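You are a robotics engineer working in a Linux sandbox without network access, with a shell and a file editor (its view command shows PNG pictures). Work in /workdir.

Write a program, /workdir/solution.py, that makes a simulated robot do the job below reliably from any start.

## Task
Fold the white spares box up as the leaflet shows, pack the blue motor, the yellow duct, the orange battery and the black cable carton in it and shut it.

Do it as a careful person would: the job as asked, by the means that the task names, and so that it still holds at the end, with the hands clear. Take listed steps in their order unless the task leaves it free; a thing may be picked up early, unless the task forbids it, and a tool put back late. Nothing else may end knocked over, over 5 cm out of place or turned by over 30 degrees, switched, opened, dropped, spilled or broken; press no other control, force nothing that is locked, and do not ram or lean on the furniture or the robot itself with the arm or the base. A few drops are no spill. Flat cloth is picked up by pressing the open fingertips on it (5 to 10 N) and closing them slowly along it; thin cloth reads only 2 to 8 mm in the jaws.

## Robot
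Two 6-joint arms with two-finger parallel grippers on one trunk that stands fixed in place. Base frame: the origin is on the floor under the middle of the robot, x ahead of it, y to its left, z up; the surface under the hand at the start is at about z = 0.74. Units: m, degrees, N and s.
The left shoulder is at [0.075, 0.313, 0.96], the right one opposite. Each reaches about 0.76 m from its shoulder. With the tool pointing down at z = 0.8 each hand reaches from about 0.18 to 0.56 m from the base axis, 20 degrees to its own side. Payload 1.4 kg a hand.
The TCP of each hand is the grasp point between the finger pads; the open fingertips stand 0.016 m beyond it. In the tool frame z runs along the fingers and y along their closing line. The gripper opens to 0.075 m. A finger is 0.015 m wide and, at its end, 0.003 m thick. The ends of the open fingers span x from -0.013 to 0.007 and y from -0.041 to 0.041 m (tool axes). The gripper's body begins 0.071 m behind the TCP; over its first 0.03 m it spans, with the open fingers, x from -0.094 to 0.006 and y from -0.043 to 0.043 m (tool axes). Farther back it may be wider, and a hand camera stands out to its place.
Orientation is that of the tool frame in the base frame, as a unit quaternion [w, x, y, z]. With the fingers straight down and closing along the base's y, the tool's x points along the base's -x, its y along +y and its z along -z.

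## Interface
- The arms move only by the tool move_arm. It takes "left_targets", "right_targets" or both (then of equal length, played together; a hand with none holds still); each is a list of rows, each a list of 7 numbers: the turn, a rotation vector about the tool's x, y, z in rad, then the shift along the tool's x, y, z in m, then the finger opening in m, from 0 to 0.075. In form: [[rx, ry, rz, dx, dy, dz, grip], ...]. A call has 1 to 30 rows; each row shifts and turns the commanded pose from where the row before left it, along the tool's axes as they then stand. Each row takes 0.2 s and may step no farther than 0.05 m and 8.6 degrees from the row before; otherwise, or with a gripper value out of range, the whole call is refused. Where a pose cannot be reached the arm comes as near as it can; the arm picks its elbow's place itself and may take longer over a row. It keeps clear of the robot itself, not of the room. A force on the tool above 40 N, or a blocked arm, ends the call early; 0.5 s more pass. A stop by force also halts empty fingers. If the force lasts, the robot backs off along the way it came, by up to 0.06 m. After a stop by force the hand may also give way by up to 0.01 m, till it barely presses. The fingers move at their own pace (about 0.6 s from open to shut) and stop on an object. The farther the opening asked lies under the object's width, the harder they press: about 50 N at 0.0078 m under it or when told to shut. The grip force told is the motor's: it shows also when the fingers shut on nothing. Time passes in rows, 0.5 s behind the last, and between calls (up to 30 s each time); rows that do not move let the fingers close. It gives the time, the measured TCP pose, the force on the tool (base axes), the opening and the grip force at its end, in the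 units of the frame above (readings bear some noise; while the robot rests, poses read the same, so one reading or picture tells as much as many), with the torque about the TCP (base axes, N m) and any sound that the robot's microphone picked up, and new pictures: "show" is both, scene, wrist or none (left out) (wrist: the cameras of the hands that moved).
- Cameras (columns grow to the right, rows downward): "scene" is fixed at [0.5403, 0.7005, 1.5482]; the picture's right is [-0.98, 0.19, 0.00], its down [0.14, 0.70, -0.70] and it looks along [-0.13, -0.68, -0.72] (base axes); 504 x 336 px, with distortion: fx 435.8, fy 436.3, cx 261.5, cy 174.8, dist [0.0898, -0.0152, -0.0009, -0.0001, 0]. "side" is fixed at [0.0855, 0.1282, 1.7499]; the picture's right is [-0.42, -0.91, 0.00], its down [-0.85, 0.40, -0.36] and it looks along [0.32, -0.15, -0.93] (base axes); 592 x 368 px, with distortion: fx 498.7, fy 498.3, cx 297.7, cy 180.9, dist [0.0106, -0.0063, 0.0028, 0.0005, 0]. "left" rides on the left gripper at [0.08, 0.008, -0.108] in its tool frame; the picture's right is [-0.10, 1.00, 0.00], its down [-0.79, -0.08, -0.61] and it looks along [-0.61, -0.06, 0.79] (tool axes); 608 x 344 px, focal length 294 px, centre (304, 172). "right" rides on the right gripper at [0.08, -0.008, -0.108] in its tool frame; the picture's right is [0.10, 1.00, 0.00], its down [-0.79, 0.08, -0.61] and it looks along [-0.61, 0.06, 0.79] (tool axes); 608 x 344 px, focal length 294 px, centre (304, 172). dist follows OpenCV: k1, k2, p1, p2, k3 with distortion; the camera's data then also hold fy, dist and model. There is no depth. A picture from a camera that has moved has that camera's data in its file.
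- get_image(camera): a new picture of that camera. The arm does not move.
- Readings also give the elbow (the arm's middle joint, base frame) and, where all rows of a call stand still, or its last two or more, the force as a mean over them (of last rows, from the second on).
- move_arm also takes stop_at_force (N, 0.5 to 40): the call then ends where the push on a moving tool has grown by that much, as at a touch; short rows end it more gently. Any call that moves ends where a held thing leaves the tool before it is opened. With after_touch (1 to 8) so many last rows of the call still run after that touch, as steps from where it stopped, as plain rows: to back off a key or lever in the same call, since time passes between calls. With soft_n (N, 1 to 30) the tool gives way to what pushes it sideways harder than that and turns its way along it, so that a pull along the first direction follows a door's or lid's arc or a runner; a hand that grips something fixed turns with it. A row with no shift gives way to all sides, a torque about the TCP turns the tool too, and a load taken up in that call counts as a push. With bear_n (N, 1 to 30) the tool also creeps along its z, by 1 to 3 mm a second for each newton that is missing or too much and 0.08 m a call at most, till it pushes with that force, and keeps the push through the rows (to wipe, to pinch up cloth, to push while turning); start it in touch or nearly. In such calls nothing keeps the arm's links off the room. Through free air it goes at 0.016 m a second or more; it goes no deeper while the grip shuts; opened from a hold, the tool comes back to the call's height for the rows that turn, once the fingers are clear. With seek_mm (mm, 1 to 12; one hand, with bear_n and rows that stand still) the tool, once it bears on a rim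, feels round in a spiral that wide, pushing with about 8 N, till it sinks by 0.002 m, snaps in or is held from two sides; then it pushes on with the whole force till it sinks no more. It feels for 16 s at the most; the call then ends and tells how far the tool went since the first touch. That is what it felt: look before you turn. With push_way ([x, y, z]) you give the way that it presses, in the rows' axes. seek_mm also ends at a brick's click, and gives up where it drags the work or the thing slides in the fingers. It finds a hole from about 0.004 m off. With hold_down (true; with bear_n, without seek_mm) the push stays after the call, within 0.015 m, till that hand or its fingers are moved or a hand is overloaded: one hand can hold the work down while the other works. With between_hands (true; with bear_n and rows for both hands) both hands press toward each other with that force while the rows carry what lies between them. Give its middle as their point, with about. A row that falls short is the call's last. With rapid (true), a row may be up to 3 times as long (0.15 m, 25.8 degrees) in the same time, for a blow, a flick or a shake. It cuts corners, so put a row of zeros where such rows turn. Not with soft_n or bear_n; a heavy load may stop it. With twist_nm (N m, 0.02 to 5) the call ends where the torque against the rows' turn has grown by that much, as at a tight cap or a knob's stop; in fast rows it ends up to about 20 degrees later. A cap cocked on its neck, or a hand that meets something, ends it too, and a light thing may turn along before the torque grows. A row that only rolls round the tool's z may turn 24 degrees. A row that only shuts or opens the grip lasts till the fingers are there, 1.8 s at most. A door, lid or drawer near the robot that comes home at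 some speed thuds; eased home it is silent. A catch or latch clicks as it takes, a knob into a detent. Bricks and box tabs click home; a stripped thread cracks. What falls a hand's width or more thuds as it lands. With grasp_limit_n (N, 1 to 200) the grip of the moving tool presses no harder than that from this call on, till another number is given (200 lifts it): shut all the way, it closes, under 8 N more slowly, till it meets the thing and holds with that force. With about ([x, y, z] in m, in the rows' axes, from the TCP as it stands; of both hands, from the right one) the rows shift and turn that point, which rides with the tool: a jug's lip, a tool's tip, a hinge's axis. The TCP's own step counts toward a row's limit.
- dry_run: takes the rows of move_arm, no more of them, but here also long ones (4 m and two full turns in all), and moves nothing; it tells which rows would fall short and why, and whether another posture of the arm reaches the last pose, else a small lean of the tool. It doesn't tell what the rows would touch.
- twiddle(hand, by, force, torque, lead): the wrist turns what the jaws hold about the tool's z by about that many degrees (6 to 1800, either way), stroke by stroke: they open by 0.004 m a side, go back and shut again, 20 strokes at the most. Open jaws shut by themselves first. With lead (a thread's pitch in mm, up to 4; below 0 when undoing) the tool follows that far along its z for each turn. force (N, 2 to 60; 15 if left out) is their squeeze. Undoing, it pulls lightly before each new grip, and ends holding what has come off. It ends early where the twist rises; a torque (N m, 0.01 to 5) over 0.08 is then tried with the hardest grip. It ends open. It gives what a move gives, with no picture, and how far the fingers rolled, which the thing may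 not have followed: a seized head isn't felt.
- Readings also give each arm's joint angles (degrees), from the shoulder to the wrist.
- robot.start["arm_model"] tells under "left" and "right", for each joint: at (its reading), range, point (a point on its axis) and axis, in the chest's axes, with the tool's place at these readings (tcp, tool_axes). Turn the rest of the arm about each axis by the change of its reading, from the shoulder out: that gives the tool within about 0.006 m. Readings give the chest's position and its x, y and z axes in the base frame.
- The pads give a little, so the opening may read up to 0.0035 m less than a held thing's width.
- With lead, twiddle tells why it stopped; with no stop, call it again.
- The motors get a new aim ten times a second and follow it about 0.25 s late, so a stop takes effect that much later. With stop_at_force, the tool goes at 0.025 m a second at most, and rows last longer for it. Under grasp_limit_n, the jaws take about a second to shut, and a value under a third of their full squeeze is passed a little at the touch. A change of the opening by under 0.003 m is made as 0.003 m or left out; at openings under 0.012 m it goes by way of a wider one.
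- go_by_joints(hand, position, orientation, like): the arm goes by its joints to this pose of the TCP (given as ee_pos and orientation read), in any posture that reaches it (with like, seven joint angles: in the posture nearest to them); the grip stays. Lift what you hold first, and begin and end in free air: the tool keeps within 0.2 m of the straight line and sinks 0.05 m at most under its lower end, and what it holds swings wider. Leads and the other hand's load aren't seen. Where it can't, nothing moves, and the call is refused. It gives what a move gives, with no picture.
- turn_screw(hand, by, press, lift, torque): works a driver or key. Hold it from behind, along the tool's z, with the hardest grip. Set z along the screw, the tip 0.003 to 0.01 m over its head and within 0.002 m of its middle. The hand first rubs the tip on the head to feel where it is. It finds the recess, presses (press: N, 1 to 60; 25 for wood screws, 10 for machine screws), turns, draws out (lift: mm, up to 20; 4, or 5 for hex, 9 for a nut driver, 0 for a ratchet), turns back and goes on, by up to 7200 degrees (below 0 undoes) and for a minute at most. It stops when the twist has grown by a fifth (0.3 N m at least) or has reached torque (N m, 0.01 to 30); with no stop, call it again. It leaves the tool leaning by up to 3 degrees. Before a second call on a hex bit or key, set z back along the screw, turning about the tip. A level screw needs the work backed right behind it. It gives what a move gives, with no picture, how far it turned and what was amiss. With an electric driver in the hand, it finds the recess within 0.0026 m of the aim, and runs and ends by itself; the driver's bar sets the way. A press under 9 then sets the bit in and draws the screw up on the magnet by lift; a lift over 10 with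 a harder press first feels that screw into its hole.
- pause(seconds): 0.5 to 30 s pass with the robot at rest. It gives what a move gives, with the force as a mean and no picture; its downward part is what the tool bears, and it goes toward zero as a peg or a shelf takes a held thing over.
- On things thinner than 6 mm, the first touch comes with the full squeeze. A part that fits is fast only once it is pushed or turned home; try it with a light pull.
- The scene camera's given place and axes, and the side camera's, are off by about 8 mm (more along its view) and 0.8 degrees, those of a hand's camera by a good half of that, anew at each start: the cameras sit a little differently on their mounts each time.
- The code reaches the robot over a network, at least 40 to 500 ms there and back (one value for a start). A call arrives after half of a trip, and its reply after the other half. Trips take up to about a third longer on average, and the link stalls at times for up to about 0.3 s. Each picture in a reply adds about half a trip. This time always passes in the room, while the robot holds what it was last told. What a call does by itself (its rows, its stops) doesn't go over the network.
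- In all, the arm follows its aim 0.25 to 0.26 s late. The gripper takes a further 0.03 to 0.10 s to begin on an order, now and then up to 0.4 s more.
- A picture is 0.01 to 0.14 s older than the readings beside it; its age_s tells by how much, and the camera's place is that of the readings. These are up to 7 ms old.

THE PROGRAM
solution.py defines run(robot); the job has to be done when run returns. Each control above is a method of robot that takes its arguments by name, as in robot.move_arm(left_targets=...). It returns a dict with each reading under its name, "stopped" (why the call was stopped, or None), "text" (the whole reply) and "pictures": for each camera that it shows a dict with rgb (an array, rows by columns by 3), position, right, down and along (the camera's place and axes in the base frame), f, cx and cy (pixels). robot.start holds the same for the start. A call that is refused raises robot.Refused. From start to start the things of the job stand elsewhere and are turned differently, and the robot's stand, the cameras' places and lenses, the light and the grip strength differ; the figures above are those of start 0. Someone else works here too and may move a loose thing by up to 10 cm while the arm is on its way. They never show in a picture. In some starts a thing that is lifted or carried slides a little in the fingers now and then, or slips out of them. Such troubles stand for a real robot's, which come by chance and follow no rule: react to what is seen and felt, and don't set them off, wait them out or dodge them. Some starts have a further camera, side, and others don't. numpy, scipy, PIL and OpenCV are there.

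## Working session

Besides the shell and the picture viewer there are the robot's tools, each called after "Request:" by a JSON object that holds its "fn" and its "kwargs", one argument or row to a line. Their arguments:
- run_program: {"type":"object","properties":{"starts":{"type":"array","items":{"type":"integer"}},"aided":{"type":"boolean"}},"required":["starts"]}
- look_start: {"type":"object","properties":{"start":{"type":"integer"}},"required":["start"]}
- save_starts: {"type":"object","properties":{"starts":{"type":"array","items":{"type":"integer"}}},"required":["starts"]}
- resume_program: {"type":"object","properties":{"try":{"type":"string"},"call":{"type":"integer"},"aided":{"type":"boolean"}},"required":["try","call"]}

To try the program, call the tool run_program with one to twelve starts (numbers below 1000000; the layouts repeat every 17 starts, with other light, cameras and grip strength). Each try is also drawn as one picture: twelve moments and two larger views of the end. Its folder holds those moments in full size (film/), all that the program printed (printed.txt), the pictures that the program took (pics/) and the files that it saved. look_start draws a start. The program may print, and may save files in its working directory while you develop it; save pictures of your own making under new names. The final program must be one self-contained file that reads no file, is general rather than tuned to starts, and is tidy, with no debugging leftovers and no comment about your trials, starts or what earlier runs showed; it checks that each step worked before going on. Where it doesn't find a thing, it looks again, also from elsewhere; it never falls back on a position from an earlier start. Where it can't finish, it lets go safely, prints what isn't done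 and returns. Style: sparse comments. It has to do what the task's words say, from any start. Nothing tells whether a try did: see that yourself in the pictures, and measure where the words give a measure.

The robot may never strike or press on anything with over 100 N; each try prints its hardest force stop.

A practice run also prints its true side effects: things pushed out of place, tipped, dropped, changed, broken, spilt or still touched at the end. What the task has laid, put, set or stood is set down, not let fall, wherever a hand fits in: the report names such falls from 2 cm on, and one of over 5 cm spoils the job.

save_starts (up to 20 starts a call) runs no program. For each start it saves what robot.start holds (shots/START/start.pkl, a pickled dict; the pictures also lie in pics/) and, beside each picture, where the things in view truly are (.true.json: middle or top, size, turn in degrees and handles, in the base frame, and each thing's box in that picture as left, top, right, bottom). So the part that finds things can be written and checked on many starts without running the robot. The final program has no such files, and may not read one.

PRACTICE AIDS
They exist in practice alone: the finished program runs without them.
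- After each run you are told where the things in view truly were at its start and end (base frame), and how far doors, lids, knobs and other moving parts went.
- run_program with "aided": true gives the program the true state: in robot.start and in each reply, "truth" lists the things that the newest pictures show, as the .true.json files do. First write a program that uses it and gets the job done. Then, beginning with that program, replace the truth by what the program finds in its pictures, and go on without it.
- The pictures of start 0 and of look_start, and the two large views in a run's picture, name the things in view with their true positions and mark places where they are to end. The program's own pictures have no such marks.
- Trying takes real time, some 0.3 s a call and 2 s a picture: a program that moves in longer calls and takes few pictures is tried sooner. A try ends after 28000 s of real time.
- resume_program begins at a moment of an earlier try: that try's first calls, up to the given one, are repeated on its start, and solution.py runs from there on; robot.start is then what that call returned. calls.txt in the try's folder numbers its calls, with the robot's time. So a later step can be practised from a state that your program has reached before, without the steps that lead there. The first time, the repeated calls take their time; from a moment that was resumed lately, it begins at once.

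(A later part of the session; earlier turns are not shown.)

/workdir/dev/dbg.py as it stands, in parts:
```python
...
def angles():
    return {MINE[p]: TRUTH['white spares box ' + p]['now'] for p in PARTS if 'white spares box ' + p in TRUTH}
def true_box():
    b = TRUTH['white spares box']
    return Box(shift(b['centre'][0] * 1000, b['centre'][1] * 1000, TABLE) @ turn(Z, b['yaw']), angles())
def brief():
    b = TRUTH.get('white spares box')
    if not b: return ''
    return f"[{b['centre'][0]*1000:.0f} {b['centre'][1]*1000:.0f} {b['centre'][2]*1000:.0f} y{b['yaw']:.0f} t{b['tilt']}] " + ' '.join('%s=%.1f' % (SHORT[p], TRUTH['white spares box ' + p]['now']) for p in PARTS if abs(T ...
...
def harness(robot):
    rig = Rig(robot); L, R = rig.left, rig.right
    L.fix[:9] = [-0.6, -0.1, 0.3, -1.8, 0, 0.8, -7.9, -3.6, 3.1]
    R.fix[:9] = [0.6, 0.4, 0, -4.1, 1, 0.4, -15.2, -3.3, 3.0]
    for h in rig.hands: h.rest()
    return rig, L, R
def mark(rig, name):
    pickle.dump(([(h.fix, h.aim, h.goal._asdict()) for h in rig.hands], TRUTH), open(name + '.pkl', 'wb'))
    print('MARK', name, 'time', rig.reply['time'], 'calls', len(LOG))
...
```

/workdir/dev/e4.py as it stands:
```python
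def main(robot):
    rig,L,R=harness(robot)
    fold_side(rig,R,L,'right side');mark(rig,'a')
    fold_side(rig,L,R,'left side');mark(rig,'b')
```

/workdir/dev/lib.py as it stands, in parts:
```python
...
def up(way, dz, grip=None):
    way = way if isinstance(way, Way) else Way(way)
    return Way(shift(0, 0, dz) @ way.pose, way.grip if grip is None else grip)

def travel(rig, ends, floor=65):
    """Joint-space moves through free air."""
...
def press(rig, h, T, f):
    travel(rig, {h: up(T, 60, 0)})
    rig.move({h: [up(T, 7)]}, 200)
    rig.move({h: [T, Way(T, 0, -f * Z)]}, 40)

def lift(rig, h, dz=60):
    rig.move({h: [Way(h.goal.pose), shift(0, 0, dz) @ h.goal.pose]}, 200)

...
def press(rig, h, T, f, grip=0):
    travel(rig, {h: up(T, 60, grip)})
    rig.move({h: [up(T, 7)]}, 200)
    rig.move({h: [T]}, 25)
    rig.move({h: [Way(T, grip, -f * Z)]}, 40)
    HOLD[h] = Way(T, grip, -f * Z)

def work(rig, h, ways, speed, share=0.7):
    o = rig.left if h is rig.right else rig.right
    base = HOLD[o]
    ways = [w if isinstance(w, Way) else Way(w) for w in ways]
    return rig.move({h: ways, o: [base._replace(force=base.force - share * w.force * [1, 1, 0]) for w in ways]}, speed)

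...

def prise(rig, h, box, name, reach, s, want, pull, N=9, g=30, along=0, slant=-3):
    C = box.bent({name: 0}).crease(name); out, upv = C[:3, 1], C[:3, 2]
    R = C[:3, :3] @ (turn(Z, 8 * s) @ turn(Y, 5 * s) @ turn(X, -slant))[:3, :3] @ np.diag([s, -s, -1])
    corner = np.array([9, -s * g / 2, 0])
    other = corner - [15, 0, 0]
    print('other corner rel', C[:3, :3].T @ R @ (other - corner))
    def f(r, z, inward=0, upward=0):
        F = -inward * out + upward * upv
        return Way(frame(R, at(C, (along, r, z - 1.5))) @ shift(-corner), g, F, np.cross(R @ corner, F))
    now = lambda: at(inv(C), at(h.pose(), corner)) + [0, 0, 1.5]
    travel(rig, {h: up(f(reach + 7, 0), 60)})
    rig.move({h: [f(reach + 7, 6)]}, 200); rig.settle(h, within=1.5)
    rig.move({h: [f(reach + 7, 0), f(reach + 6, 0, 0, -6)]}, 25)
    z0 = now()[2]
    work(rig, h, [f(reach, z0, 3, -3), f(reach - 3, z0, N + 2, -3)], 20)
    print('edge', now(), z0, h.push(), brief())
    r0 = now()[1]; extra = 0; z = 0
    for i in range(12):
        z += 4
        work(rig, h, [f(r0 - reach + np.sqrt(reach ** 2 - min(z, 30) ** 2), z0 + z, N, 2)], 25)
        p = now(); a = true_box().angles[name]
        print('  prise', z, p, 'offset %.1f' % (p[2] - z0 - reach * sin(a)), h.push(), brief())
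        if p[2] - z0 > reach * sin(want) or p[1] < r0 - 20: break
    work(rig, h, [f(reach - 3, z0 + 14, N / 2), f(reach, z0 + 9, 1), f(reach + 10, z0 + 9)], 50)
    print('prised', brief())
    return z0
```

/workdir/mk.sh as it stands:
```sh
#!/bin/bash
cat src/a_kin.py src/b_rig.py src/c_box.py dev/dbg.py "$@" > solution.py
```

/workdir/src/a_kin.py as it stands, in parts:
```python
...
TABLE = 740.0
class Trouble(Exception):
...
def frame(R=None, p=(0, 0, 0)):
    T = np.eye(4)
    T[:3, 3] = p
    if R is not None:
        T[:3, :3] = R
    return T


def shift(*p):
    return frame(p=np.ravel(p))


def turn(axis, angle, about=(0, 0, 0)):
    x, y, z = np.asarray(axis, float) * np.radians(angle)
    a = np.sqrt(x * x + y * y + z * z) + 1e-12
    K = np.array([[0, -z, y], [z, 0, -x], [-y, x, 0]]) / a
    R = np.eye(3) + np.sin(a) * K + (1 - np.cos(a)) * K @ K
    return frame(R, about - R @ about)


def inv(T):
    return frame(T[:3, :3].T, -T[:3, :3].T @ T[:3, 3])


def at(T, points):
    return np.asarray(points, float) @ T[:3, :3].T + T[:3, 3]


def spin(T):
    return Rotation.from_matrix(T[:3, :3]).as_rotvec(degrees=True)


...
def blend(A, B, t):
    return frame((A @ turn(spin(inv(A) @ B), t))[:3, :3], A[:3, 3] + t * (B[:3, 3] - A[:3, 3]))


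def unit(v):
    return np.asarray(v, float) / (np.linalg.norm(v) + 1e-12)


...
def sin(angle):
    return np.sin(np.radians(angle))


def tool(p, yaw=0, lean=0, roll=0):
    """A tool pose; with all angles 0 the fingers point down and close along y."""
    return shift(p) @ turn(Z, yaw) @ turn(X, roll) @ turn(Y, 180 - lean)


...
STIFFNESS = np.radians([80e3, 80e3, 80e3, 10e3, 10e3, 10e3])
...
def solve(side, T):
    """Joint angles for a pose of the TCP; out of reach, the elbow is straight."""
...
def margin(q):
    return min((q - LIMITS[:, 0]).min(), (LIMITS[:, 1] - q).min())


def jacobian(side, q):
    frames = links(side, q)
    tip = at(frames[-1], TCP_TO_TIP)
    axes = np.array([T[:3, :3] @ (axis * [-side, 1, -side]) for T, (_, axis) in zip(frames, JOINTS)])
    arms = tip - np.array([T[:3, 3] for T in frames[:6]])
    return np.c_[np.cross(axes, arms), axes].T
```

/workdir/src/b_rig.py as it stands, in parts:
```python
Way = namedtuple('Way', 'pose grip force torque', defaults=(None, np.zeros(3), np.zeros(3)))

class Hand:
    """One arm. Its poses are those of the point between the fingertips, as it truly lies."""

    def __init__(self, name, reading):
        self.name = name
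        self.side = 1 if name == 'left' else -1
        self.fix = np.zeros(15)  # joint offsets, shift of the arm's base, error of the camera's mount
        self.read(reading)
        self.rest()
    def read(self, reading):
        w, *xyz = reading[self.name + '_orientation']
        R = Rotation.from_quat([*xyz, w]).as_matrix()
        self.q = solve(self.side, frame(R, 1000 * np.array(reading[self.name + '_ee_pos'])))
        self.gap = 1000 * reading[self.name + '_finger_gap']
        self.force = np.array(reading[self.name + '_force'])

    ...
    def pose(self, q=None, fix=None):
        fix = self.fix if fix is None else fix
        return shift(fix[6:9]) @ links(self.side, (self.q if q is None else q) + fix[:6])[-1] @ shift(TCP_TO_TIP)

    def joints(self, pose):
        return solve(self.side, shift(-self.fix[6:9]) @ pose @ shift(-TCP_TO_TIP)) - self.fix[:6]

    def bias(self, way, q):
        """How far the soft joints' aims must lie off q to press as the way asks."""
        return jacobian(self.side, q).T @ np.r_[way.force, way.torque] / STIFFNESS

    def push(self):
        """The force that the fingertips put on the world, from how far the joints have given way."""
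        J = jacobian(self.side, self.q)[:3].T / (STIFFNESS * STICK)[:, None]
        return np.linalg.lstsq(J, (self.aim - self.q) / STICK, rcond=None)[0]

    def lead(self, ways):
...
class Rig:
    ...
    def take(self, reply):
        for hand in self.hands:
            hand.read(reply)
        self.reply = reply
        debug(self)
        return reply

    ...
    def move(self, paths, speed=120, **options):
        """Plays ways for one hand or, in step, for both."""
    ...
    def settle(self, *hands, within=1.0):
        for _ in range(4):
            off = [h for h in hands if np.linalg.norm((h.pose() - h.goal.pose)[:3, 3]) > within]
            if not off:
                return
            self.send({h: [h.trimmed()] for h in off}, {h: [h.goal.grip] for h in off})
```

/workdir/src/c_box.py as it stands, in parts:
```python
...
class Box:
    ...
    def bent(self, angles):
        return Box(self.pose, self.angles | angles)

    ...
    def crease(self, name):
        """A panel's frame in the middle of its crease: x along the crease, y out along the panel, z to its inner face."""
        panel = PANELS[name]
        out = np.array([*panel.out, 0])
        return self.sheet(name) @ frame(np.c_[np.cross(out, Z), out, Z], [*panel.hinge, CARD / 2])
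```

Request:
{"fn": "run_program", "kwargs": {
  "starts": [13],
  "aided": true
}}

```text
start 13: the program ran to its end; ended at 84 s after 52 calls; force stops 0; side effects: none; picture: runs/018_start13/film.png
truly, at the start (base frame, m): white spares box middle [0.365, 0.034, 0.741], turned -98.0 degrees; blue motor middle [0.445, 0.357, 0.754], turned -2.0 degrees; white spares box inside top [0.367, 0.034, 0.743], turned -98.0 degrees; yellow duct middle [0.388, 0.245, 0.753], turned -75.0 degrees; orange battery middle [0.396, -0.182, 0.75], turned -99.0 degrees; black cable carton middle [0.605, -0.148, 0.749], turned 174.0 degrees; white spares box right side middle [0.347, -0.087, 0.741], turned to 0.0 degrees (shut 90.0, open 0.0); white spares box right front ear middle [0.267, -0.075, 0.741], turned to -0.0 degrees (shut 90.0, open 0.0); white spares box left front ear middle [0.302, 0.166, 0.741], turned to -0.0 degrees (shut 90.0, open 0.0); white spares box left side middle [0.383, 0.155, 0.741], turned to 0.0 degrees (shut 90.0, open 0.0); white spares box right back ear middle [0.426, -0.098, 0.741], turned to 0.0 degrees (shut 90.0, open 0.0); white spares box front wall middle [0.286, 0.045, 0.741], turned to -0.0 degrees (shut 90.0, open 0.0); white spares box left back ear middle [0.461, 0.143, 0.741], turned to 0.0 degrees (shut 90.0, open 0.0); white spares box wall top middle [0.263, 0.049, 0.741], turned to -0.0 degrees (shut 90.0, open 0.0); white spares box inner wall middle [0.239, 0.052, 0.741], turned to -0.0 degrees (shut 90.0, open 0.0); white spares box back wall middle [0.444, 0.022, 0.741], turned to -0.0 degrees (shut 90.0, open 0.0)
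truly, at the end (base frame, m): white spares box middle [0.365, 0.034, 0.741], turned -98.0 degrees; blue motor middle [0.445, 0.357, 0.754], turned -2.0 degrees; white spares box inside top [0.367, 0.033, 0.743], turned -98.0 degrees; yellow duct middle [0.388, 0.245, 0.753], turned -75.0 degrees; orange battery middle [0.396, -0.182, 0.75], turned -99.0 degrees; black cable carton middle [0.605, -0.148, 0.749], turned 174.0 degrees; white spares box left side middle [0.383, 0.155, 0.742], turned to 0.1 degrees (shut 90.0, open 0.0); white spares box right side middle [0.348, -0.087, 0.742], turned to 0.1 degrees (shut 90.0, open 0.0); white spares box left front ear middle [0.303, 0.166, 0.742], turned to 0.0 degrees (shut 90.0, open 0.0); white spares box left back ear middle [0.461, 0.143, 0.742], turned to 0.1 degrees (shut 90.0, open 0.0); white spares box back wall middle [0.444, 0.022, 0.742], turned to 0.1 degrees (shut 90.0, open 0.0); white spares box front wall middle [0.286, 0.045, 0.742], turned to 0.0 degrees (shut 90.0, open 0.0); white spares box right back ear middle [0.426, -0.098, 0.742], turned to 0.1 degrees (shut 90.0, open 0.0); white spares box right front ear middle [0.267, -0.075, 0.742], turned to 0.0 degrees (shut 90.0, open 0.0); white spares box wall top middle [0.263, 0.049, 0.742], turned to -0.0 degrees (shut 90.0, open 0.0); white spares box inner wall middle [0.24, 0.052, 0.742], turned to -0.0 degrees (shut 90.0, open 0.0)
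truly, parts that move: white spares box right side turns from 90 (shut) to 0 (open) degrees: 0 at the start, 0 to 0.1 on the way, 0.1 at the end; white spares box right front ear turns from 90 (shut) to 0 (open) degrees: -0 at the start, -0 to -0 on the way, 0 at the end; white spares box left front ear turns from 90 (shut) to 0 (open) degrees: -0 at the start, -0 to -0 on the way, 0 at the end; white spares box left side turns from 90 (shut) to 0 (open) degrees: 0 at the start, 0 to 0.1 on the way, 0.1 at the end; white spares box right back ear turns from 90 (shut) to 0 (open) degrees: 0 at the start, 0 to 0.1 on the way, 0.1 at the end; white spares box front wall turns from 90 (shut) to 0 (open) degrees: -0 at the start, -0 to -0 on the way, 0 at the end; white spares box left back ear turns from 90 (shut) to 0 (open) degrees: 0 at the start, 0 to 0.1 on the way, 0.1 at the end; white spares box wall top turns from 90 (shut) to 0 (open) degrees: -0 at the start, -0 to -0 on the way, -0 at the end
other corner rel [-14.8  -2.1   1.3]
edge [-16.3 -34.9  10.5] 3.2209238063818475 [-0.   0.7 -0.1] [365 34 741 y-98 t0] 
  prise 4 [ -11.9 -103.4   26. ] offset 22.8 [-0.3 -0.4 -0.8] [365 34 741 y-98 t0] 
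prised [365 33 741 y-98 t0] 
scoop [130.5   0.5   8.4] [365 33 741 y-98 t0] 
60 [ -4.8 -10.8  41.1] [0.1 0.2 0.7] [365 33 741 y-98 t0] 
90 [-11.5 -50.6  55.8] [-0.   0.6 -1.2] [365 33 741 y-98 t0] 
105 [-10.9 -60.5  47.2] [-0.3  0.  -1.1] [365 33 741 y-98 t0] 
120 [-10.9 -66.   34.2] [-0.3 -0.  -1.2] [365 33 741 y-98 t0] 
135 [-10.9 -68.7  18. ] [-0.2  0.2 -1.1] [365 33 741 y-98 t0] 
143 [-10.8 -73.9   4. ] [-0.   1.  -2.7] [365 33 741 y-98 t0] 
[365 33 741 y-98 t0] 
side done [365 33 741 y-98 t0] 
MARK a time 44.9 calls 29
other corner rel [14.8 -2.1  1.3]
edge [  5.9 -21.2   6.5] 5.007357227947864 [ 0.  -0.8  1.1] [365 33 741 y-98 t0] 
  prise 4 [ 12.4 -75.   17.4] offset 12.4 [-0.2  0.2 -0.3] [365 33 741 y-98 t0] 
prised [365 33 741 y-98 t0] 
scoop [-130.7   -2.6    9.1] [365 33 741 y-98 t0] 
60 [-2.5 -8.7 35.7] [-0.4 -0.9 -0. ] [365 33 741 y-98 t0] 
90 [ -3.8 -42.2  41.7] [-0.   0.  -0.3] [365 33 741 y-98 t0] 
105 [ -1.4 -51.6  38.6] [-0.1 -0.7 -1.4] [365 33 741 y-98 t0] 
120 [ -2.2 -56.9  24.5] [-0.1 -1.3 -2.6] [365 33 741 y-98 t0] 
135 [ -3.1 -60.4   9. ] [-0.4 -0.4 -1.5] [365 33 741 y-98 t0] 
143 [ -3.  -65.    3.7] [-0.6 -2.8 -5.8] [365 33 741 y-98 t0] 
[365 33 741 y-98 t0] 
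side done [365 34 741 y-98 t0] 
MARK b time 83.6 calls 52
```

```bash
cd /workdir && sed -i 's/N=9, g=30, along=0, slant=-3/N=9, g=72, along=0, slant=6/' dev/lib.py && ./mk.sh dev/lib.py dev/e4.py
```

```text
(no output)
```

Request:
{"fn": "run_program", "kwargs": {
  "starts": [13],
  "aided": true
}}

```text
start 13: the program ran to its end; ended at 82 s after 58 calls; force stops 0; side effects: none; picture: runs/019_start13/film.png
truly, at the start (base frame, m): white spares box middle [0.365, 0.034, 0.741], turned -98.0 degrees; blue motor middle [0.445, 0.357, 0.754], turned -2.0 degrees; white spares box inside top [0.367, 0.034, 0.743], turned -98.0 degrees; yellow duct middle [0.388, 0.245, 0.753], turned -75.0 degrees; orange battery middle [0.396, -0.182, 0.75], turned -99.0 degrees; black cable carton middle [0.605, -0.148, 0.749], turned 174.0 degrees; white spares box right side middle [0.347, -0.087, 0.741], turned to 0.0 degrees (shut 90.0, open 0.0); white spares box right front ear middle [0.267, -0.075, 0.741], turned to -0.0 degrees (shut 90.0, open 0.0); white spares box left front ear middle [0.302, 0.166, 0.741], turned to -0.0 degrees (shut 90.0, open 0.0); white spares box left side middle [0.383, 0.155, 0.741], turned to 0.0 degrees (shut 90.0, open 0.0); white spares box right back ear middle [0.426, -0.098, 0.741], turned to 0.0 degrees (shut 90.0, open 0.0); white spares box front wall middle [0.286, 0.045, 0.741], turned to -0.0 degrees (shut 90.0, open 0.0); white spares box left back ear middle [0.461, 0.143, 0.741], turned to 0.0 degrees (shut 90.0, open 0.0); white spares box wall top middle [0.263, 0.049, 0.741], turned to -0.0 degrees (shut 90.0, open 0.0); white spares box inner wall middle [0.239, 0.052, 0.741],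 turned to -0.0 degrees (shut 90.0, open 0.0); white spares box back wall middle [0.444, 0.022, 0.741], turned to -0.0 degrees (shut 90.0, open 0.0)
truly, at the end (base frame, m): white spares box middle [0.365, 0.034, 0.741], turned -98.0 degrees; blue motor middle [0.445, 0.357, 0.754], turned -2.0 degrees; white spares box inside top [0.367, 0.034, 0.743], turned -98.0 degrees; yellow duct middle [0.388, 0.245, 0.753], turned -75.0 degrees; orange battery middle [0.396, -0.182, 0.75], turned -99.0 degrees; black cable carton middle [0.605, -0.148, 0.749], turned 174.0 degrees; white spares box left side middle [0.383, 0.155, 0.742], turned to 1.3 degrees (shut 90.0, open 0.0); white spares box right side middle [0.348, -0.087, 0.742], turned to 1.1 degrees (shut 90.0, open 0.0); white spares box left front ear middle [0.303, 0.166, 0.742], turned to 0.0 degrees (shut 90.0, open 0.0); white spares box left back ear middle [0.461, 0.143, 0.742], turned to 0.1 degrees (shut 90.0, open 0.0); white spares box back wall middle [0.444, 0.022, 0.742], turned to 0.1 degrees (shut 90.0, open 0.0); white spares box front wall middle [0.286, 0.045, 0.742], turned to 0.0 degrees (shut 90.0, open 0.0); white spares box right back ear middle [0.426, -0.098, 0.742], turned to 0.1 degrees (shut 90.0, open 0.0); white spares box right front ear middle [0.267, -0.075, 0.742], turned to -0.0 degrees (shut 90.0, open 0.0); white spares box wall top middle [0.263, 0.049, 0.742], turned to -0.0 degrees (shut 90.0, open 0.0); white spares box inner wall middle [0.24, 0.052, 0.742], turned to -0.0 degrees (shut 90.0, open 0.0)
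truly, parts that move: white spares box right side turns from 90 (shut) to 0 (open) degrees: 0 at the start, 0 to 4 on the way, 1.1 at the end; white spares box right front ear turns from 90 (shut) to 0 (open) degrees: -0 at the start, -0 to -0 on the way, -0 at the end; white spares box left front ear turns from 90 (shut) to 0 (open) degrees: -0 at the start, -0 to -0 on the way, 0 at the end; white spares box left side turns from 90 (shut) to 0 (open) degrees: 0 at the start, 0 to 3.4 on the way, 1.3 at the end; white spares box right back ear turns from 90 (shut) to 0 (open) degrees: 0 at the start, 0 to 0.1 on the way, 0.1 at the end; white spares box front wall turns from 90 (shut) to 0 (open) degrees: -0 at the start, -0 to -0 on the way, 0 at the end; white spares box left back ear turns from 90 (shut) to 0 (open) degrees: 0 at the start, 0 to 0.1 on the way, 0.1 at the end; white spares box wall top turns from 90 (shut) to 0 (open) degrees: -0 at the start, -0 to -0 on the way, -0 at the end
other corner rel [-14.8  -2.1   1.3]
edge [ 2.4 35.9 -0.7] -1.1814221072608007 [ 1.8 11.1 -5.2] [365 34 741 y-98 t0] 
  prise 4 [ 1.9 36.5  2.7] offset 1.0 [1.6 8.6 2.4] [365 34 741 y-98 t0] RS=4.0
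  prise 8 [-16.5 -21.4  20.9] offset 21.5 [0.2 1.3 2.3] [365 34 741 y-98 t0] RS=0.8
prised [365 34 741 y-98 t0] RS=0.8
scoop [140.9   1.3   0.3] [365 34 741 y-98 t0] 
60 [-6.3 -8.7 42.6] [ 0.3  1.4 -0.2] [365 34 741 y-98 t0] RS=1.1
90 [-12.4 -48.1  55.2] [-0.4  0.8 -1.6] [365 34 741 y-98 t0] RS=1.1
105 [-12.4 -58.3  48.2] [-0.4  0.7 -1.8] [365 34 741 y-98 t0] RS=1.1
120 [-10.7 -64.2  36.6] [-0.3  0.3 -1.8] [365 34 741 y-98 t0] RS=1.1
135 [-10.6 -67.   19.4] [-0.4  0.  -0.9] [365 33 741 y-98 t0] RS=1.1
143 [-12.2 -75.8   5.3] [-0.1  0.8 -2. ] [365 33 741 y-98 t0] RS=1.1
[365 33 741 y-98 t0] RS=1.1
side done [365 33 741 y-98 t0] RS=1.1
MARK a time 40.7 calls 29
other corner rel [14.8 -2.1  1.3]
edge [-1.4 35.3  1.6] 1.2049103681803217 [ -1.3 -11.   -6. ] [365 33 741 y-98 t0] RS=1.1
  prise 4 [-0.7 35.8  4.5] offset 0.8 [-0.8 -8.4  3.2] [365 33 741 y-98 t0] LS=3.4 RS=1.1
  prise 8 [  7.7 -10.6  17.1] offset 15.3 [ 0.2 -0.7  3.5] [365 33 741 y-98 t0] LS=0.8 RS=1.1
prised [365 33 741 y-98 t0] LS=0.8 RS=1.1
scoop [-139.2   -0.7    3.8] [365 33 741 y-98 t0] RS=1.1
60 [-4.3 -6.5 32.4] [-0.2 -1.1 -0.4] [365 33 741 y-98 t0] LS=1.3 RS=1.1
90 [ -4.4 -40.9  42.2] [ 0. -0. -0.] [365 33 741 y-98 t0] LS=1.3 RS=1.1
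105 [ -2.8 -51.7  39.4] [ 0.3 -0.1 -0.2] [365 33 741 y-98 t0] LS=1.3 RS=1.1
120 [ -2.2 -56.7  25.7] [-0.2 -0.7 -1.3] [365 33 741 y-98 t0] LS=1.3 RS=1.1
135 [ -1.9 -60.7  10.8] [-0.3 -0.8 -2.2] [365 34 741 y-98 t0] LS=1.3 RS=1.1
143 [ -2.7 -64.2   5.1] [-0.7 -3.2 -7.1] [365 34 741 y-98 t0] LS=1.3 RS=1.1
[365 34 741 y-98 t0] LS=1.3 RS=1.1
side done [365 34 741 y-98 t0] LS=1.3 RS=1.1
MARK b time 81.6 calls 58
```

```bash
cd /workdir && cat > dev/e5.py <<'EOF'
def whole_lift(rig, h, holder, sg, N, slant, top, g=30):
    """h lifts the edge at sg*X; holder stands on the opposite flap."""
    box = true_box(); far = 'left side' if sg > 0 else 'right side'; near = 'right side' if sg > 0 else 'left side'
    press(rig, holder, box.pose @ tool((-122 * sg, 0, 2), 90, 0, -10 * sg), 24)
    s = sg
    C = box.bent({near: 0}).crease(near); out, upv = C[:3, 1], C[:3, 2]
    R = C[:3, :3] @ turn(X, -slant)[:3, :3] @ np.diag([s, -s, -1])
    pad = np.array([0, -s * g / 2, 0])
    def f(a, r, z, inward=0, upward=0):
        B = C @ turn(X, a, (0, -203, 0))
        F = -inward * B[:3, 1] + upward * B[:3, 2]
        return Way(frame(R, at(B, (0, r, z - 1.5))) @ shift(-pad), g, F, np.cross(R @ pad, F))
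    def now():
        b = true_box(); a = b.angles[far]
        B = C @ turn(X, a, (0, -203, 0)) @ turn(X, b.angles[near])
        return at(inv(B), at(h.pose(), pad)) + [0, 0, 1.5]
    travel(rig, {h: up(f(0, 48, 0), 60)})
    rig.move({h: [f(0, 48, 6)]}, 200); rig.settle(h, within=1.5)
    rig.move({h: [f(0, 48, 0), f(0, 47, 0, 0, -6)]}, 25)
    z0 = now()[2]
    work(rig, h, [f(0, 41, z0, 2, -3), f(0, 38, z0, N + 1, -3)], 20)
    print('edge', now(), z0, h.push(), brief())
    for a in range(5, top + 1, 5):
        work(rig, h, [f(a, 38, z0, N, 0.5)], 50)
        p = now(); print('  lift', a, p, h.push(), brief())
        if true_box().angles[far] < a - 10: break
    work(rig, h, [f(b, 38, z0, N * 0.7) for b in np.linspace(a, 2, 4)] + [f(2, 50, z0)], 80)
    print('lifted', brief())
    rig.move({x: [Way(x.goal.pose), shift(0, 0, 60) @ x.goal.pose] for x in (h, holder)}, 200)

def slide(rig, h, T, N, way):
    press(rig, h, T, N)
    p0 = h.pose()[:3, 3]
    for F in (2, 4, 6, 8, 10, 12):
        rig.move({h: [Way(T, 0, -N * Z + F * way)]}, 40)
        a = (h.pose()[:3, 3] - p0) @ way
        rig.take(rig.robot.pause(seconds=1))
        print('  slide', F, round(a, 1), round((h.pose()[:3, 3] - p0) @ way, 1), h.push(), brief())
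        if a > 20: break
    lift(rig, h)

def main(robot):
    rig,L,R=harness(robot)
    box = true_box()
    press(rig, L, box.pose @ tool((-70, 0, 2), 90, 0, -25), 30)
    slide(rig, R, box.pose @ tool((90, 0, 2), 90), 10, -box.pose[:3, 0])
    slide(rig, R, box.pose @ tool((190, -70, -1), 90), 10, -box.pose[:3, 0])
    lift(rig, L)
    mark(rig, 'a')
    whole_lift(rig, R, L, 1, 5, 10, 45)
    whole_lift(rig, L, R, -1, 5, 10, 45)
    mark(rig, 'b')
EOF
./mk.sh dev/lib.py dev/e5.py
```

```text
(no output)
```

Request:
{"fn": "run_program", "kwargs": {
  "starts": [13],
  "aided": true
}}

```text
start 13: the program ran to its end; ended at 117 s after 81 calls; force stops 0; side effects: none; picture: runs/020_start13/film.png
truly, at the start (base frame, m): white spares box middle [0.365, 0.034, 0.741], turned -98.0 degrees; blue motor middle [0.445, 0.357, 0.754], turned -2.0 degrees; white spares box inside top [0.367, 0.034, 0.743], turned -98.0 degrees; yellow duct middle [0.388, 0.245, 0.753], turned -75.0 degrees; orange battery middle [0.396, -0.182, 0.75], turned -99.0 degrees; black cable carton middle [0.605, -0.148, 0.749], turned 174.0 degrees; white spares box right side middle [0.347, -0.087, 0.741], turned to 0.0 degrees (shut 90.0, open 0.0); white spares box right front ear middle [0.267, -0.075, 0.741], turned to -0.0 degrees (shut 90.0, open 0.0); white spares box left front ear middle [0.302, 0.166, 0.741], turned to -0.0 degrees (shut 90.0, open 0.0); white spares box left side middle [0.383, 0.155, 0.741], turned to 0.0 degrees (shut 90.0, open 0.0); white spares box right back ear middle [0.426, -0.098, 0.741], turned to 0.0 degrees (shut 90.0, open 0.0); white spares box front wall middle [0.286, 0.045, 0.741], turned to -0.0 degrees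 (shut 90.0, open 0.0); white spares box left back ear middle [0.461, 0.143, 0.741], turned to 0.0 degrees (shut 90.0, open 0.0); white spares box wall top middle [0.263, 0.049, 0.741], turned to -0.0 degrees (shut 90.0, open 0.0); white spares box inner wall middle [0.239, 0.052, 0.741], turned to -0.0 degrees (shut 90.0, open 0.0); white spares box back wall middle [0.444, 0.022, 0.741], turned to -0.0 degrees (shut 90.0, open 0.0)
truly, at the end (base frame, m): white spares box middle [0.365, 0.034, 0.742], turned -98.0 degrees; blue motor middle [0.445, 0.357, 0.754], turned -2.0 degrees; white spares box inside top [0.367, 0.033, 0.743], turned -98.0 degrees; yellow duct middle [0.388, 0.245, 0.753], turned -75.0 degrees; orange battery middle [0.396, -0.182, 0.75], turned -99.0 degrees; black cable carton middle [0.605, -0.148, 0.749], turned 174.0 degrees; white spares box right side middle [0.347, -0.087, 0.745], turned to 9.7 degrees (shut 90.0, open 0.0); white spares box left side middle [0.383, 0.154, 0.745], turned to 9.3 degrees (shut 90.0, open 0.0); white spares box right back ear middle [0.426, -0.098, 0.745], turned to 0.8 degrees (shut 90.0, open 0.0); white spares box right front ear middle [0.267, -0.075, 0.745], turned to 0.7 degrees (shut 90.0, open 0.0); white spares box left front ear middle [0.302, 0.166, 0.745], turned to 0.3 degrees (shut 90.0, open 0.0); white spares box left back ear middle [0.461, 0.142, 0.745], turned to 0.7 degrees (shut 90.0, open 0.0); white spares box front wall middle [0.286, 0.045, 0.742], turned to 1.1 degrees (shut 90.0, open 0.0); white spares box back wall middle [0.444, 0.022, 0.742], turned to -0.0 degrees (shut 90.0, open 0.0); white spares box right lid wing middle [0.504, -0.1, 0.742], turned to 1.5 degrees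 (shut 90.0, open 0.0); white spares box wall top middle [0.262, 0.049, 0.742], turned to -0.0 degrees (shut 90.0, open 0.0)
truly, parts that move: white spares box right side turns from 90 (shut) to 0 (open) degrees: 0 at the start, -0.1 to 39.9 on the way, 9.7 at the end; white spares box right front ear turns from 90 (shut) to 0 (open) degrees: -0 at the start, -0.2 to 0.7 on the way, 0.7 at the end; white spares box left front ear turns from 90 (shut) to 0 (open) degrees: -0 at the start, -0 to 0.4 on the way, 0.3 at the end; white spares box left side turns from 90 (shut) to 0 (open) degrees: 0 at the start, -0.1 to 27.6 on the way, 9.3 at the end; white spares box right back ear turns from 90 (shut) to 0 (open) degrees: 0 at the start, 0 to 0.8 on the way, 0.8 at the end; white spares box front wall turns from 90 (shut) to 0 (open) degrees: -0 at the start, -0 to 2.3 on the way, 1.1 at the end; white spares box left back ear turns from 90 (shut) to 0 (open) degrees: 0 at the start, 0 to 0.7 on the way, 0.7 at the end; white spares box wall top turns from 90 (shut) to 0 (open) degrees: -0 at the start, -0 to -0 on the way, -0 at the end
0] 
  slide 6 3.4 3.5 [  0.8   5.8 -12. ] [365 34 741 y-98 t0] 
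  slide 8 4.4 4.4 [  1.1   7.7 -12. ] [365 34 741 y-98 t0] 
  slide 10 5.4 5.4 [  1.5   9.6 -12.3] [365 34 741 y-98 t0] 
  slide 12 21.7 57.6 [ 0.9  4.  -6.7] [365 34 741 y-98 t0] 
  slide 2 1.4 1.6 [  0.    2.1 -12.5] [365 34 741 y-98 t0] 
  slide 4 3.0 2.9 [  0.4   3.7 -12.4] [365 34 741 y-98 t0] 
  slide 6 3.9 3.8 [  0.7   5.6 -12.5] [365 34 741 y-98 t0] 
  slide 8 4.3 4.2 [  1.    7.5 -12.5] [365 34 741 y-98 t0] 
  slide 10 5.0 4.8 [  1.4   9.4 -12.6] [365 34 741 y-98 t0] 
  slide 12 5.7 5.7 [  1.7  11.2 -12.7] [365 34 741 y-98 t0] 
MARK a time 55.2 calls 39
edge [-0.4 37.5 -0.3] -1.075718963640611 [ 0.5  6.5 -5.5] [365 34 741 y-98 t0] 
  lift 5 [-1.4 37.8  1. ] [0.7 4.7 1.1] [365 34 750 y-98 t5] LS=4.4 BW=1.3
  lift 10 [-1.2 37.7  1.3] [0.7 4.5 1.4] [365 35 757 y-98 t9] LS=8.8 RS=1.6 BW=2.3
  lift 15 [-1.4 37.9  1.7] [0.8 4.7 1.4] [366 36 765 y-98 t14] LS=13.4 RS=2.9 FW=1.2 BW=3.4
  lift 20 [-1.8 38.2  2.4] [0.5 4.4 1. ] [366 39 773 y-98 t18] LS=18.1 RS=3.6 FW=1.7 BW=4.5
  lift 25 [-1.7 38.4  2.6] [0.4 4.  1.7] [366 42 781 y-98 t23] LS=22.8 RS=3.9 FW=2.1 BW=5.7
  lift 30 [-1.6 38.4  3.3] [0.5 4.2 0.2] [367 45 789 y-98 t28] LS=27.6 RS=4.3 FW=2.2 BW=6.9
  lift 35 [ -8.  -18.9 131. ] [-0.7  0.8 -0.6] [365 33 745 y-98 t2] LS=1.9 LW=1.5
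lifted [365 33 743 y-98 t1] LW=1.5
edge [-1. 35. -2.] -4.063780262561295 [-0.9 -6.8 -8.5] [365 33 741 y-98 t0] LS=6.5 LW=1.4
  lift 5 [-0.2 35.4 -0.6] [-0.5 -4.3  1.5] [365 33 746 y-98 t2] LS=12.5 RS=2.3 LW=1.4
  lift 10 [-0.2 35.5  0.3] [-0.5 -4.2  1. ] [365 33 754 y-98 t7] LS=14.3 RS=6.9 BW=1.9 LW=1.4 RW=1.1
  lift 15 [-0.4 35.1  1. ] [-0.5 -3.8  2. ] [365 31 761 y-98 t11] LS=16.9 RS=11.1 FW=1.0 BW=2.8 LW=1.4 RW=1.7
  lift 20 [-0.1 35.6  1.2] [-0.5 -3.9  1.6] [364 29 770 y-98 t16] LS=17.6 RS=16.0 FW=1.4 BW=4.0 LW=1.4 RW=2.4
  lift 25 [-0.1 35.8  2.2] [-0.5 -3.7  1.6] [364 27 778 y-98 t21] LS=17.8 RS=20.8 FW=1.9 BW=5.2 LW=1.4 RW=3.1
  lift 30 [-0.4 36.   2.7] [-0.5 -3.5  1.2] [363 23 786 y-98 t26] LS=17.8 RS=25.7 FW=2.2 BW=6.4 LW=1.4 RW=3.9
  lift 35 [-0.2 36.3  2.9] [-0.5 -3.4  1.3] [363 19 793 y-98 t31] LS=18.1 RS=30.2 FW=2.3 BW=7.7 LW=1.4 RW=4.8
  lift 40 [-0.2 36.5  4.1] [-0.4 -3.1  0.7] [362 15 800 y-98 t35] LS=18.7 RS=34.8 FW=2.3 BW=9.0 LW=1.4 RW=6.1
  lift 45 [-0.5 36.1  4.6] [-0.7 -3.2 -1.9] [361 9 808 y-98 t40] LS=19.0 RS=39.9 FW=2.3 BW=10.5 LW=1.4 RW=8.2
lifted [365 34 744 y-98 t1] LS=9.3 RS=1.1 RB=0.8 FW=1.2 LW=1.4 RW=1.5
MARK b time 116.7 calls 81
```

```bash
cd /workdir && python - <<'EOF'
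import re
s=open('src/b_rig.py').read()
s=s.replace('''    def bias(self, way, q):
        """How far the soft joints' aims must lie off q to press as the way asks."""
        return jacobian(self.side, q).T @ np.r_[way.force, way.torque] / STIFFNESS
''','''    def bias(self, way, q):
        """How far the soft joints' aims must lie off q to press as the way asks."""
        J = jacobian(self.side, q)
        return J.T @ np.r_[way.force, way.torque] / STIFFNESS + np.degrees(np.linalg.solve(J, np.r_[play(way.force), 0, 0, 0]))

    def touch(self, point=(0, 0, 0)):
        """Where a point of the fingertips lies under the present load."""
        return at(self.pose(), point) - play(self.push())
''')
s=s.replace('''class Hand:''','''def play(force):
    """How far the readings run ahead of a loaded fingertip."""
    return np.array([2.2, 2.2, 0.7]) * force / np.hypot(np.linalg.norm(force), 2.5) + np.array([0.28, 0.28, 0.1]) * force


class Hand:''')
open('src/b_rig.py','w').write(s)
EOF
cat > dev/lib.py <<'EOF'

def moment(name, angle, rest=0):
    length = {'side': 112, 'ear': 36, 'wing': 96, 'flap': 183}.get(name.split()[-1], 200)
    return length * (0.18 * np.sign(angle - rest) + 0.047 * (angle - max(rest, 0.55 * (angle - 12))))

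def up(way, dz, grip=None):
    way = way if isinstance(way, Way) else Way(way)
    return Way(shift(0, 0, dz) @ way.pose, way.grip if grip is None else grip)

def travel(rig, ends, floor=65):
    paths = {}
    for h, end in ends.items():
        end = end if isinstance(end, Way) else Way(end)
        q0, q1 = h.joints(h.goal.pose), h.joints(end.pose)
        if margin(q1) < 0.2: raise Trouble(f'{h.name} cannot reach {end.pose[:3,3]} {q1}')
        t = np.linspace(0, 1, 7)[1:]
        for bump in range(0, 40, 3):
            poses = [h.pose(q0 + (q1 - q0) * u - bump * np.sin(np.pi * u) * np.eye(6)[1]) for u in t]
            if min(T[2, 3] for T in poses[:-1]) >= min(TABLE + floor, h.goal.pose[2, 3], end.pose[2, 3]) - 1: break
        g = h.goal.grip if end.grip is None else end.grip
        paths[h] = [Way(T, h.goal.grip + (g - h.goal.grip) * u) for T, u in zip(poses, t)]
    rig.move(paths, 230)

HOLD = {}
def press(rig, h, T, f, grip=0, go=True):
    if go: travel(rig, {h: up(T, 70, grip)})
    rig.move({h: [up(T, 8, grip)]}, 160)
    rig.move({h: [T, Way(T, grip, -f * Z)]}, 25)
    HOLD[h] = Way(T, grip, -f * Z)

def work(rig, h, ways, speed, share=0.7):
    o = rig.left if h is rig.right else rig.right
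    base = HOLD[o]
    ways = [w if isinstance(w, Way) else Way(w) for w in ways]
    return rig.move({h: ways, o: [base._replace(force=base.force - share * w.force * [1, 1, 0]) for w in ways]}, speed)

def lift(rig, *hands, dz=70):
    rig.move({h: [Way(h.goal.pose), shift(0, 0, dz) @ h.goal.pose] for h in hands}, 200)

def finger(C, s, r, z, slant, gap, inward=0, across=0, down=0, base=None, which=1, along=0):
    """The outer finger's pad edge at a point of crease frame C; slant is taken from frame base."""
    R = (C if base is None else base)[:3, :3] @ turn(X, -slant)[:3, :3] @ np.diag([s, -s, -1])
    pad = np.array([0, -which * s * gap / 2, 0])
    F = C[:3, :3] @ [0, -inward, across] - down * Z
    return Way(frame(R, at(C, (along, r, z))) @ shift(-pad), gap, F, np.cross(R @ pad, F))

def prise(rig, h, C, s, reach, pivot, top, N, across, slant=10, g=30, follow=1.0, step=10):
    """Lifts the edge at reach in frame C about a hinge at pivot."""
    B = lambda a: C @ turn(X, a, (0, pivot, 0))
    f = lambda a, r, z, **k: finger(B(a), s, r, z, slant + (1 - follow) * a, g, **k)
    now = lambda: at(inv(C), h.touch((0, -s * h.gap / 2, 0)))
    rig.move({h: [f(0, reach + 8, 6)]}, 160); rig.settle(h, within=1.5)
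    rig.move({h: [f(0, reach + 8, -1.5), f(0, reach + 7, -1.5, down=5)]}, 25)
    z0 = now()[2]
    work(rig, h, [f(0, reach, z0, inward=N + 1, down=2)], 20)
    print('edge', now(), round(z0, 1), h.push(), brief())
    for a in list(range(step, top, step)) + [top]:
        work(rig, h, [f(b, reach, z0, inward=N, across=across) for b in (a - step / 2, a)], 60)
        print('  lift', a, at(inv(B(a)) @ C, now()), h.push(), brief())
    work(rig, h, [f(b, reach, z0, inward=N * 0.7) for b in np.linspace(top, 5, 4)[1:]] + [f(3, reach + 12, z0)], 100)
    print('lifted', brief())
    return z0

def crack_side(rig, h, holder, sg, slant):
    box = true_box(); near = 'right side' if sg > 0 else 'left side'
    C = box.bent({near: 0}).crease(near); T = box.pose @ tool((-122 * sg, 0, 3), 90, 0, -15 * sg)
    travel(rig, {h: up(finger(C, sg, 50, 0, slant, 30), 70), holder: up(T, 70, 0)})
    press(rig, holder, T, 20, go=False)
    prise(rig, h, C, sg, 41.5, -203, 38, 4, 0.5, slant)
    lift(rig, h, holder)

def fold_side(rig, h, holder, name, top=143):
    box = true_box().bent({name: 0}); sg = s = 1 if name[0] == 'r' else -1; g = 30
    C = box.crease(name); T = box.pose @ tool((-50 * sg, 0, 3), 90, 0, -25 * sg)
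    f = lambda a, r, z, slant, **k: finger(C @ turn(X, a), s, r, z, slant, g, base=C, **k)
    travel(rig, {h: up(f(0, 52, 0, 32), 70), holder: up(T, 70, 0)})
    press(rig, holder, T, 24, go=False)
    rig.move({h: [f(0, 52, 7, 32)]}, 160); rig.settle(h, within=1.5)
    rig.move({h: [f(0, 51, 0, 32), f(0, 50, 0, 32, down=3), f(0, 33, 0, 32, inward=2, down=1)]}, 25); print('scoop', at(inv(C), h.touch((0, -s * h.gap / 2, 0))), brief())
    def arc(a, rest=0):
        r = np.interp(a, [15, 60], [32, 26])
        return f(a, r, np.interp(a, [90, 150], [-1.5, -3]), np.interp(a, [70, 150], [32, 10]), across=max(moment(name, a, rest), 0) / np.interp(a, [50, 70], [41, r]) + np.interp(a, [133, 150], [0, 10]))
    for aa in ((15, 30, 45, 60), (75, 90), (105, 120), (135, top)):
        work(rig, h, [arc(a) for a in aa], 50); p = at(inv(C @ turn(X, true_box().angles[name])), h.touch((0, -s * h.gap / 2, 0))); print(aa[-1], p, h.push(), brief())
    rig.take(rig.robot.pause(seconds=3)); print(brief())
    work(rig, h, [arc(a, 82) for a in (135, 120, 105, 90, 78)] + [up(arc(70), 50)], 100); print('side done', brief())
    lift(rig, holder)

def fold_ear(rig, h, name, to=150, hold=2):
    box = true_box(); a0 = box.angles[name]; start = 20 if 'front' in name else 0
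    def way(a, g, z=0, m=0):
        C = box.bent({name: a}).crease(name); sg = np.sign(C[2, 0])
        R = C[:3, :3] @ np.array([[0, -1, 0], [0, 0, sg], [-sg, 0, 0]]).T
        return Way(frame(R, at(C, (sg * (2 + z), 30, 0))), g, 0 * Z, m * C[:3, 0])
    g = 30 + start
    travel(rig, {h: way(start, g, 55)})
    rig.move({h: [way(start, g, 25)]}, 200); rig.settle(h, within=1.5)
    rig.move({h: [way(start, g), way(start, 0), way(start, 0)]}, 80); print('ear gap', h.gap, brief())
    rig.move({h: [way(a, 0, 0, moment(name, a, -20)) for a in np.linspace(start, to, 8)[1:]]}, 100); print(h.push(), h.q, brief())
    rig.take(rig.robot.pause(seconds=hold))
    rig.move({h: [way(a, 0, 0, (a - 84) * 1.7) for a in np.linspace(to, 88, 4)[1:]] + [way(88, 25), way(88, 25, 55)]}, 100); print('ear done', brief())

def drag(rig, h, spot, target, yaw):
    box = true_box(); grip = inv(box.pose) @ tool(at(box.pose, (*spot, 3)), yaw)
    A, B = box.pose @ grip, target @ grip
    way = unit(B[:3, 3] - A[:3, 3]); sense = np.sign(spin(B @ inv(A))[2])
    press(rig, h, A, 8, 60)
    rig.move({h: [Way(blend(A, B, t), 60, -8 * Z + 2 * way, sense * 150 * Z) for t in (0.03, 0.5, 1)] + [Way(B, 60, -8 * Z)]}, 80)
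    lift(rig, h); print('dragged', brief())
EOF
cat > dev/e4.py <<'EOF'
def main(robot):
    rig,L,R=harness(robot)
    crack_side(rig,R,L,1,10)
    crack_side(rig,L,R,-1,10);mark(rig,'a')
    fold_side(rig,L,R,'left side')
    fold_side(rig,R,L,'right side');mark(rig,'b')
    for h,o,sg,w in ((R,L,1,'right'),(L,R,-1,'left')):
        box=true_box()
        travel(rig,{h:up(box.pose@tool((110*sg,0,0),90),110)})
        press(rig,o,box.pose@tool((-70*sg,0,3),90,0,-20*sg),18)
        fold_ear(rig,h,w+' front ear'); fold_ear(rig,h,w+' back ear')
        lift(rig,o)
    mark(rig,'c')
EOF
./mk.sh dev/lib.py dev/e4.py
```

```text
(no output)
```

Request:
{"fn": "run_program", "kwargs": {
  "starts": [13],
  "aided": true
}}

```text
start 13: the program crashed; ended at 14 s after 10 calls; force stops 0; side effects: kit box right side is still touched; kit box left side is still touched; picture: runs/021_start13/film.png
truly, at the start (base frame, m): white spares box middle [0.365, 0.034, 0.741], turned -98.0 degrees; blue motor middle [0.445, 0.357, 0.754], turned -2.0 degrees; white spares box inside top [0.367, 0.034, 0.743], turned -98.0 degrees; yellow duct middle [0.388, 0.245, 0.753], turned -75.0 degrees; orange battery middle [0.396, -0.182, 0.75], turned -99.0 degrees; black cable carton middle [0.605, -0.148, 0.749], turned 174.0 degrees; white spares box right side middle [0.347, -0.087, 0.741], turned to 0.0 degrees (shut 90.0, open 0.0); white spares box right front ear middle [0.267, -0.075, 0.741], turned to -0.0 degrees (shut 90.0, open 0.0); white spares box left front ear middle [0.302, 0.166, 0.741], turned to -0.0 degrees (shut 90.0, open 0.0); white spares box left side middle [0.383, 0.155, 0.741], turned to 0.0 degrees (shut 90.0, open 0.0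); white spares box right back ear middle [0.426, -0.098, 0.741], turned to 0.0 degrees (shut 90.0, open 0.0); white spares box front wall middle [0.286, 0.045, 0.741], turned to -0.0 degrees (shut 90.0, open 0.0); white spares box left back ear middle [0.461, 0.143, 0.741], turned to 0.0 degrees (shut 90.0, open 0.0); white spares box wall top middle [0.263, 0.049, 0.741], turned to -0.0 degrees (shut 90.0, open 0.0); white spares box inner wall middle [0.239, 0.052, 0.741], turned to -0.0 degrees (shut 90.0, open 0.0); white spares box back wall middle [0.444, 0.022, 0.741], turned to -0.0 degrees (shut 90.0, open 0.0)
truly, at the end (base frame, m): white spares box middle [0.366, 0.039, 0.774], turned -98.0 degrees; blue motor middle [0.445, 0.357, 0.754], turned -2.0 degrees; white spares box inside top [0.368, 0.039, 0.776], turned -98.0 degrees; yellow duct middle [0.388, 0.245, 0.753], turned -75.0 degrees; orange battery middle [0.396, -0.182, 0.75], turned -99.0 degrees; black cable carton middle [0.605, -0.148, 0.749], turned 174.0 degrees; white spares box left side middle [0.383, 0.155, 0.741], turned to 18.4 degrees (shut 90.0, open 0.0); white spares box right side middle [0.349, -0.075, 0.815], turned to 3.4 degrees (shut 90.0, open 0.0); white spares box left front ear middle [0.302, 0.166, 0.742], turned to 0.2 degrees (shut 90.0, open 0.0); white spares box right back ear middle [0.427, -0.086, 0.814], turned to 0.0 degrees (shut 90.0, open 0.0); white spares box right front ear middle [0.269, -0.063, 0.814], turned to 0.0 degrees (shut 90.0, open 0.0); white spares box left back ear middle [0.461, 0.143, 0.742], turned to 0.3 degrees (shut 90.0, open 0.0); white spares box front wall middle [0.287, 0.051, 0.775], turned to 1.3 degrees (shut 90.0, open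 0.0); white spares box back wall middle [0.445, 0.028, 0.776], turned to 4.6 degrees (shut 90.0, open 0.0); white spares box right lid wing middle [0.505, -0.086, 0.819], turned to -0.0 degrees (shut 90.0, open 0.0); white spares box wall top middle [0.263, 0.055, 0.775], turned to -0.0 degrees (shut 90.0, open 0.0)
truly, parts that move: white spares box right side turns from 90 (shut) to 0 (open) degrees: 0 at the start, 0 to 3.4 on the way, 3.4 at the end; white spares box right front ear turns from 90 (shut) to 0 (open) degrees: -0 at the start, -0 to -0 on the way, 0 at the end; white spares box left front ear turns from 90 (shut) to 0 (open) degrees: -0 at the start, -0 to 0.2 on the way, 0.2 at the end; white spares box left side turns from 90 (shut) to 0 (open) degrees: 0 at the start, -0.1 to 18.4 on the way, 18.4 at the end; white spares box right back ear turns from 90 (shut) to 0 (open) degrees: 0 at the start, 0 to 0 on the way, 0 at the end; white spares box front wall turns from 90 (shut) to 0 (open) degrees: -0 at the start, -0 to 1.3 on the way, 1.3 at the end; white spares box left back ear turns from 90 (shut) to 0 (open) degrees: 0 at the start, 0 to 0.3 on the way, 0.3 at the end; white spares box wall top turns from 90 (shut) to 0 (open) degrees: -0 at the start, -0 to -0 on the way, -0 at the end
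edge [-2.3 40.8 -1.3] -1.3 [-0.   5.3 -4.8] [365 34 741 y-98 t0] 
  lift 10 [-2.6 40.8 -4.7] [-0.1  3.4  0.3] [365 35 758 y-98 t9] LS=9.0 RS=1.6 BW=2.3
  lift 20 [-2.4 40.8 -5.2] [0.1 3.6 1.8] [366 39 774 y-98 t19] LS=18.4 RS=3.4 FW=1.3 BW=4.5
Traceback (most recent call last):
  File "solution.py", line 347, in run
    main(robot)
    ~~~~^^^^^^^
  File "solution.py", line 474, in main
    crack_side(rig,R,L,1,10)
    ~~~~~~~~~~^^^^^^^^^^^^^^
  File "solution.py", line 431, in crack_side
    prise(rig, h, C, sg, 41.5, -203, 38, 4, 0.5, slant)
    ~~~~~^^^^^^^^^^^^^^^^^^^^^^^^^^^^^^^^^^^^^^^^^^^^^^
  File "solution.py", line 420, in prise
    work(rig, h, [f(b, reach, z0, inward=N, across=across) for b in (a - step / 2, a)], 60)
    ~~~~^^^^^^^^^^^^^^^^^^^^^^^^^^^^^^^^^^^^^^^^^^^^^^^^^^^^^^^^^^^^^^^^^^^^^^^^^^^^^^^^^^^
  File "solution.py", line 397, in work
    return rig.move({h: ways, o: [base._replace(force=base.force - share * w.force * [1, 1, 0]) for w in ways]}, speed)
           ~~~~~~~~^^^^^^^^^^^^^^^^^^^^^^^^^^^^^^^^^^^^^^^^^^^^^^^^^^^^^^^^^^^^^^^^^^^^^^^^^^^^^^^^^^^^^^^^^^^^^^^^^^^^
  File "solution.py", line 253, in move
    done = self.send({h: h.lead(w[1:]) for h, w in ways.items()},
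                         ~~~~~~^^^^^^^
  File "solution.py", line 192, in lead
    raise Trouble(f'the {self.name} hand cannot reach {way.pose[:3, 3].round()} {q.round()}')
<run_path>.Trouble: the right hand cannot reach [352. -62. 857.] [ 39.  53.  55.  91. 102.  49.]
```

```bash
cd /workdir && python - <<'EOF'
s=open('dev/lib.py').read()
s=s.replace('''    f = lambda a, r, z, **k: finger(B(a), s, r, z, slant + (1 - follow) * a, g, **k)
''','''    def f(a, r, z, **k):
        for more in range(60):
            way = finger(B(a), s, r, z, slant + more, g, **k)
            if margin(h.joints(way.pose)) > 3: break
        return way
''').replace("-203, 38, 4, 0.5","-203, 35, 3.5, 0.5")
s=s.replace("at(inv(B(a)) @ C, now()), h.push(), brief())","at(inv(B(a)) @ C, now()), h.push(), h.q, brief())")
open('dev/lib.py','w').write(s)
EOF
./mk.sh dev/lib.py dev/e4.py
```

```text
(no output)
```

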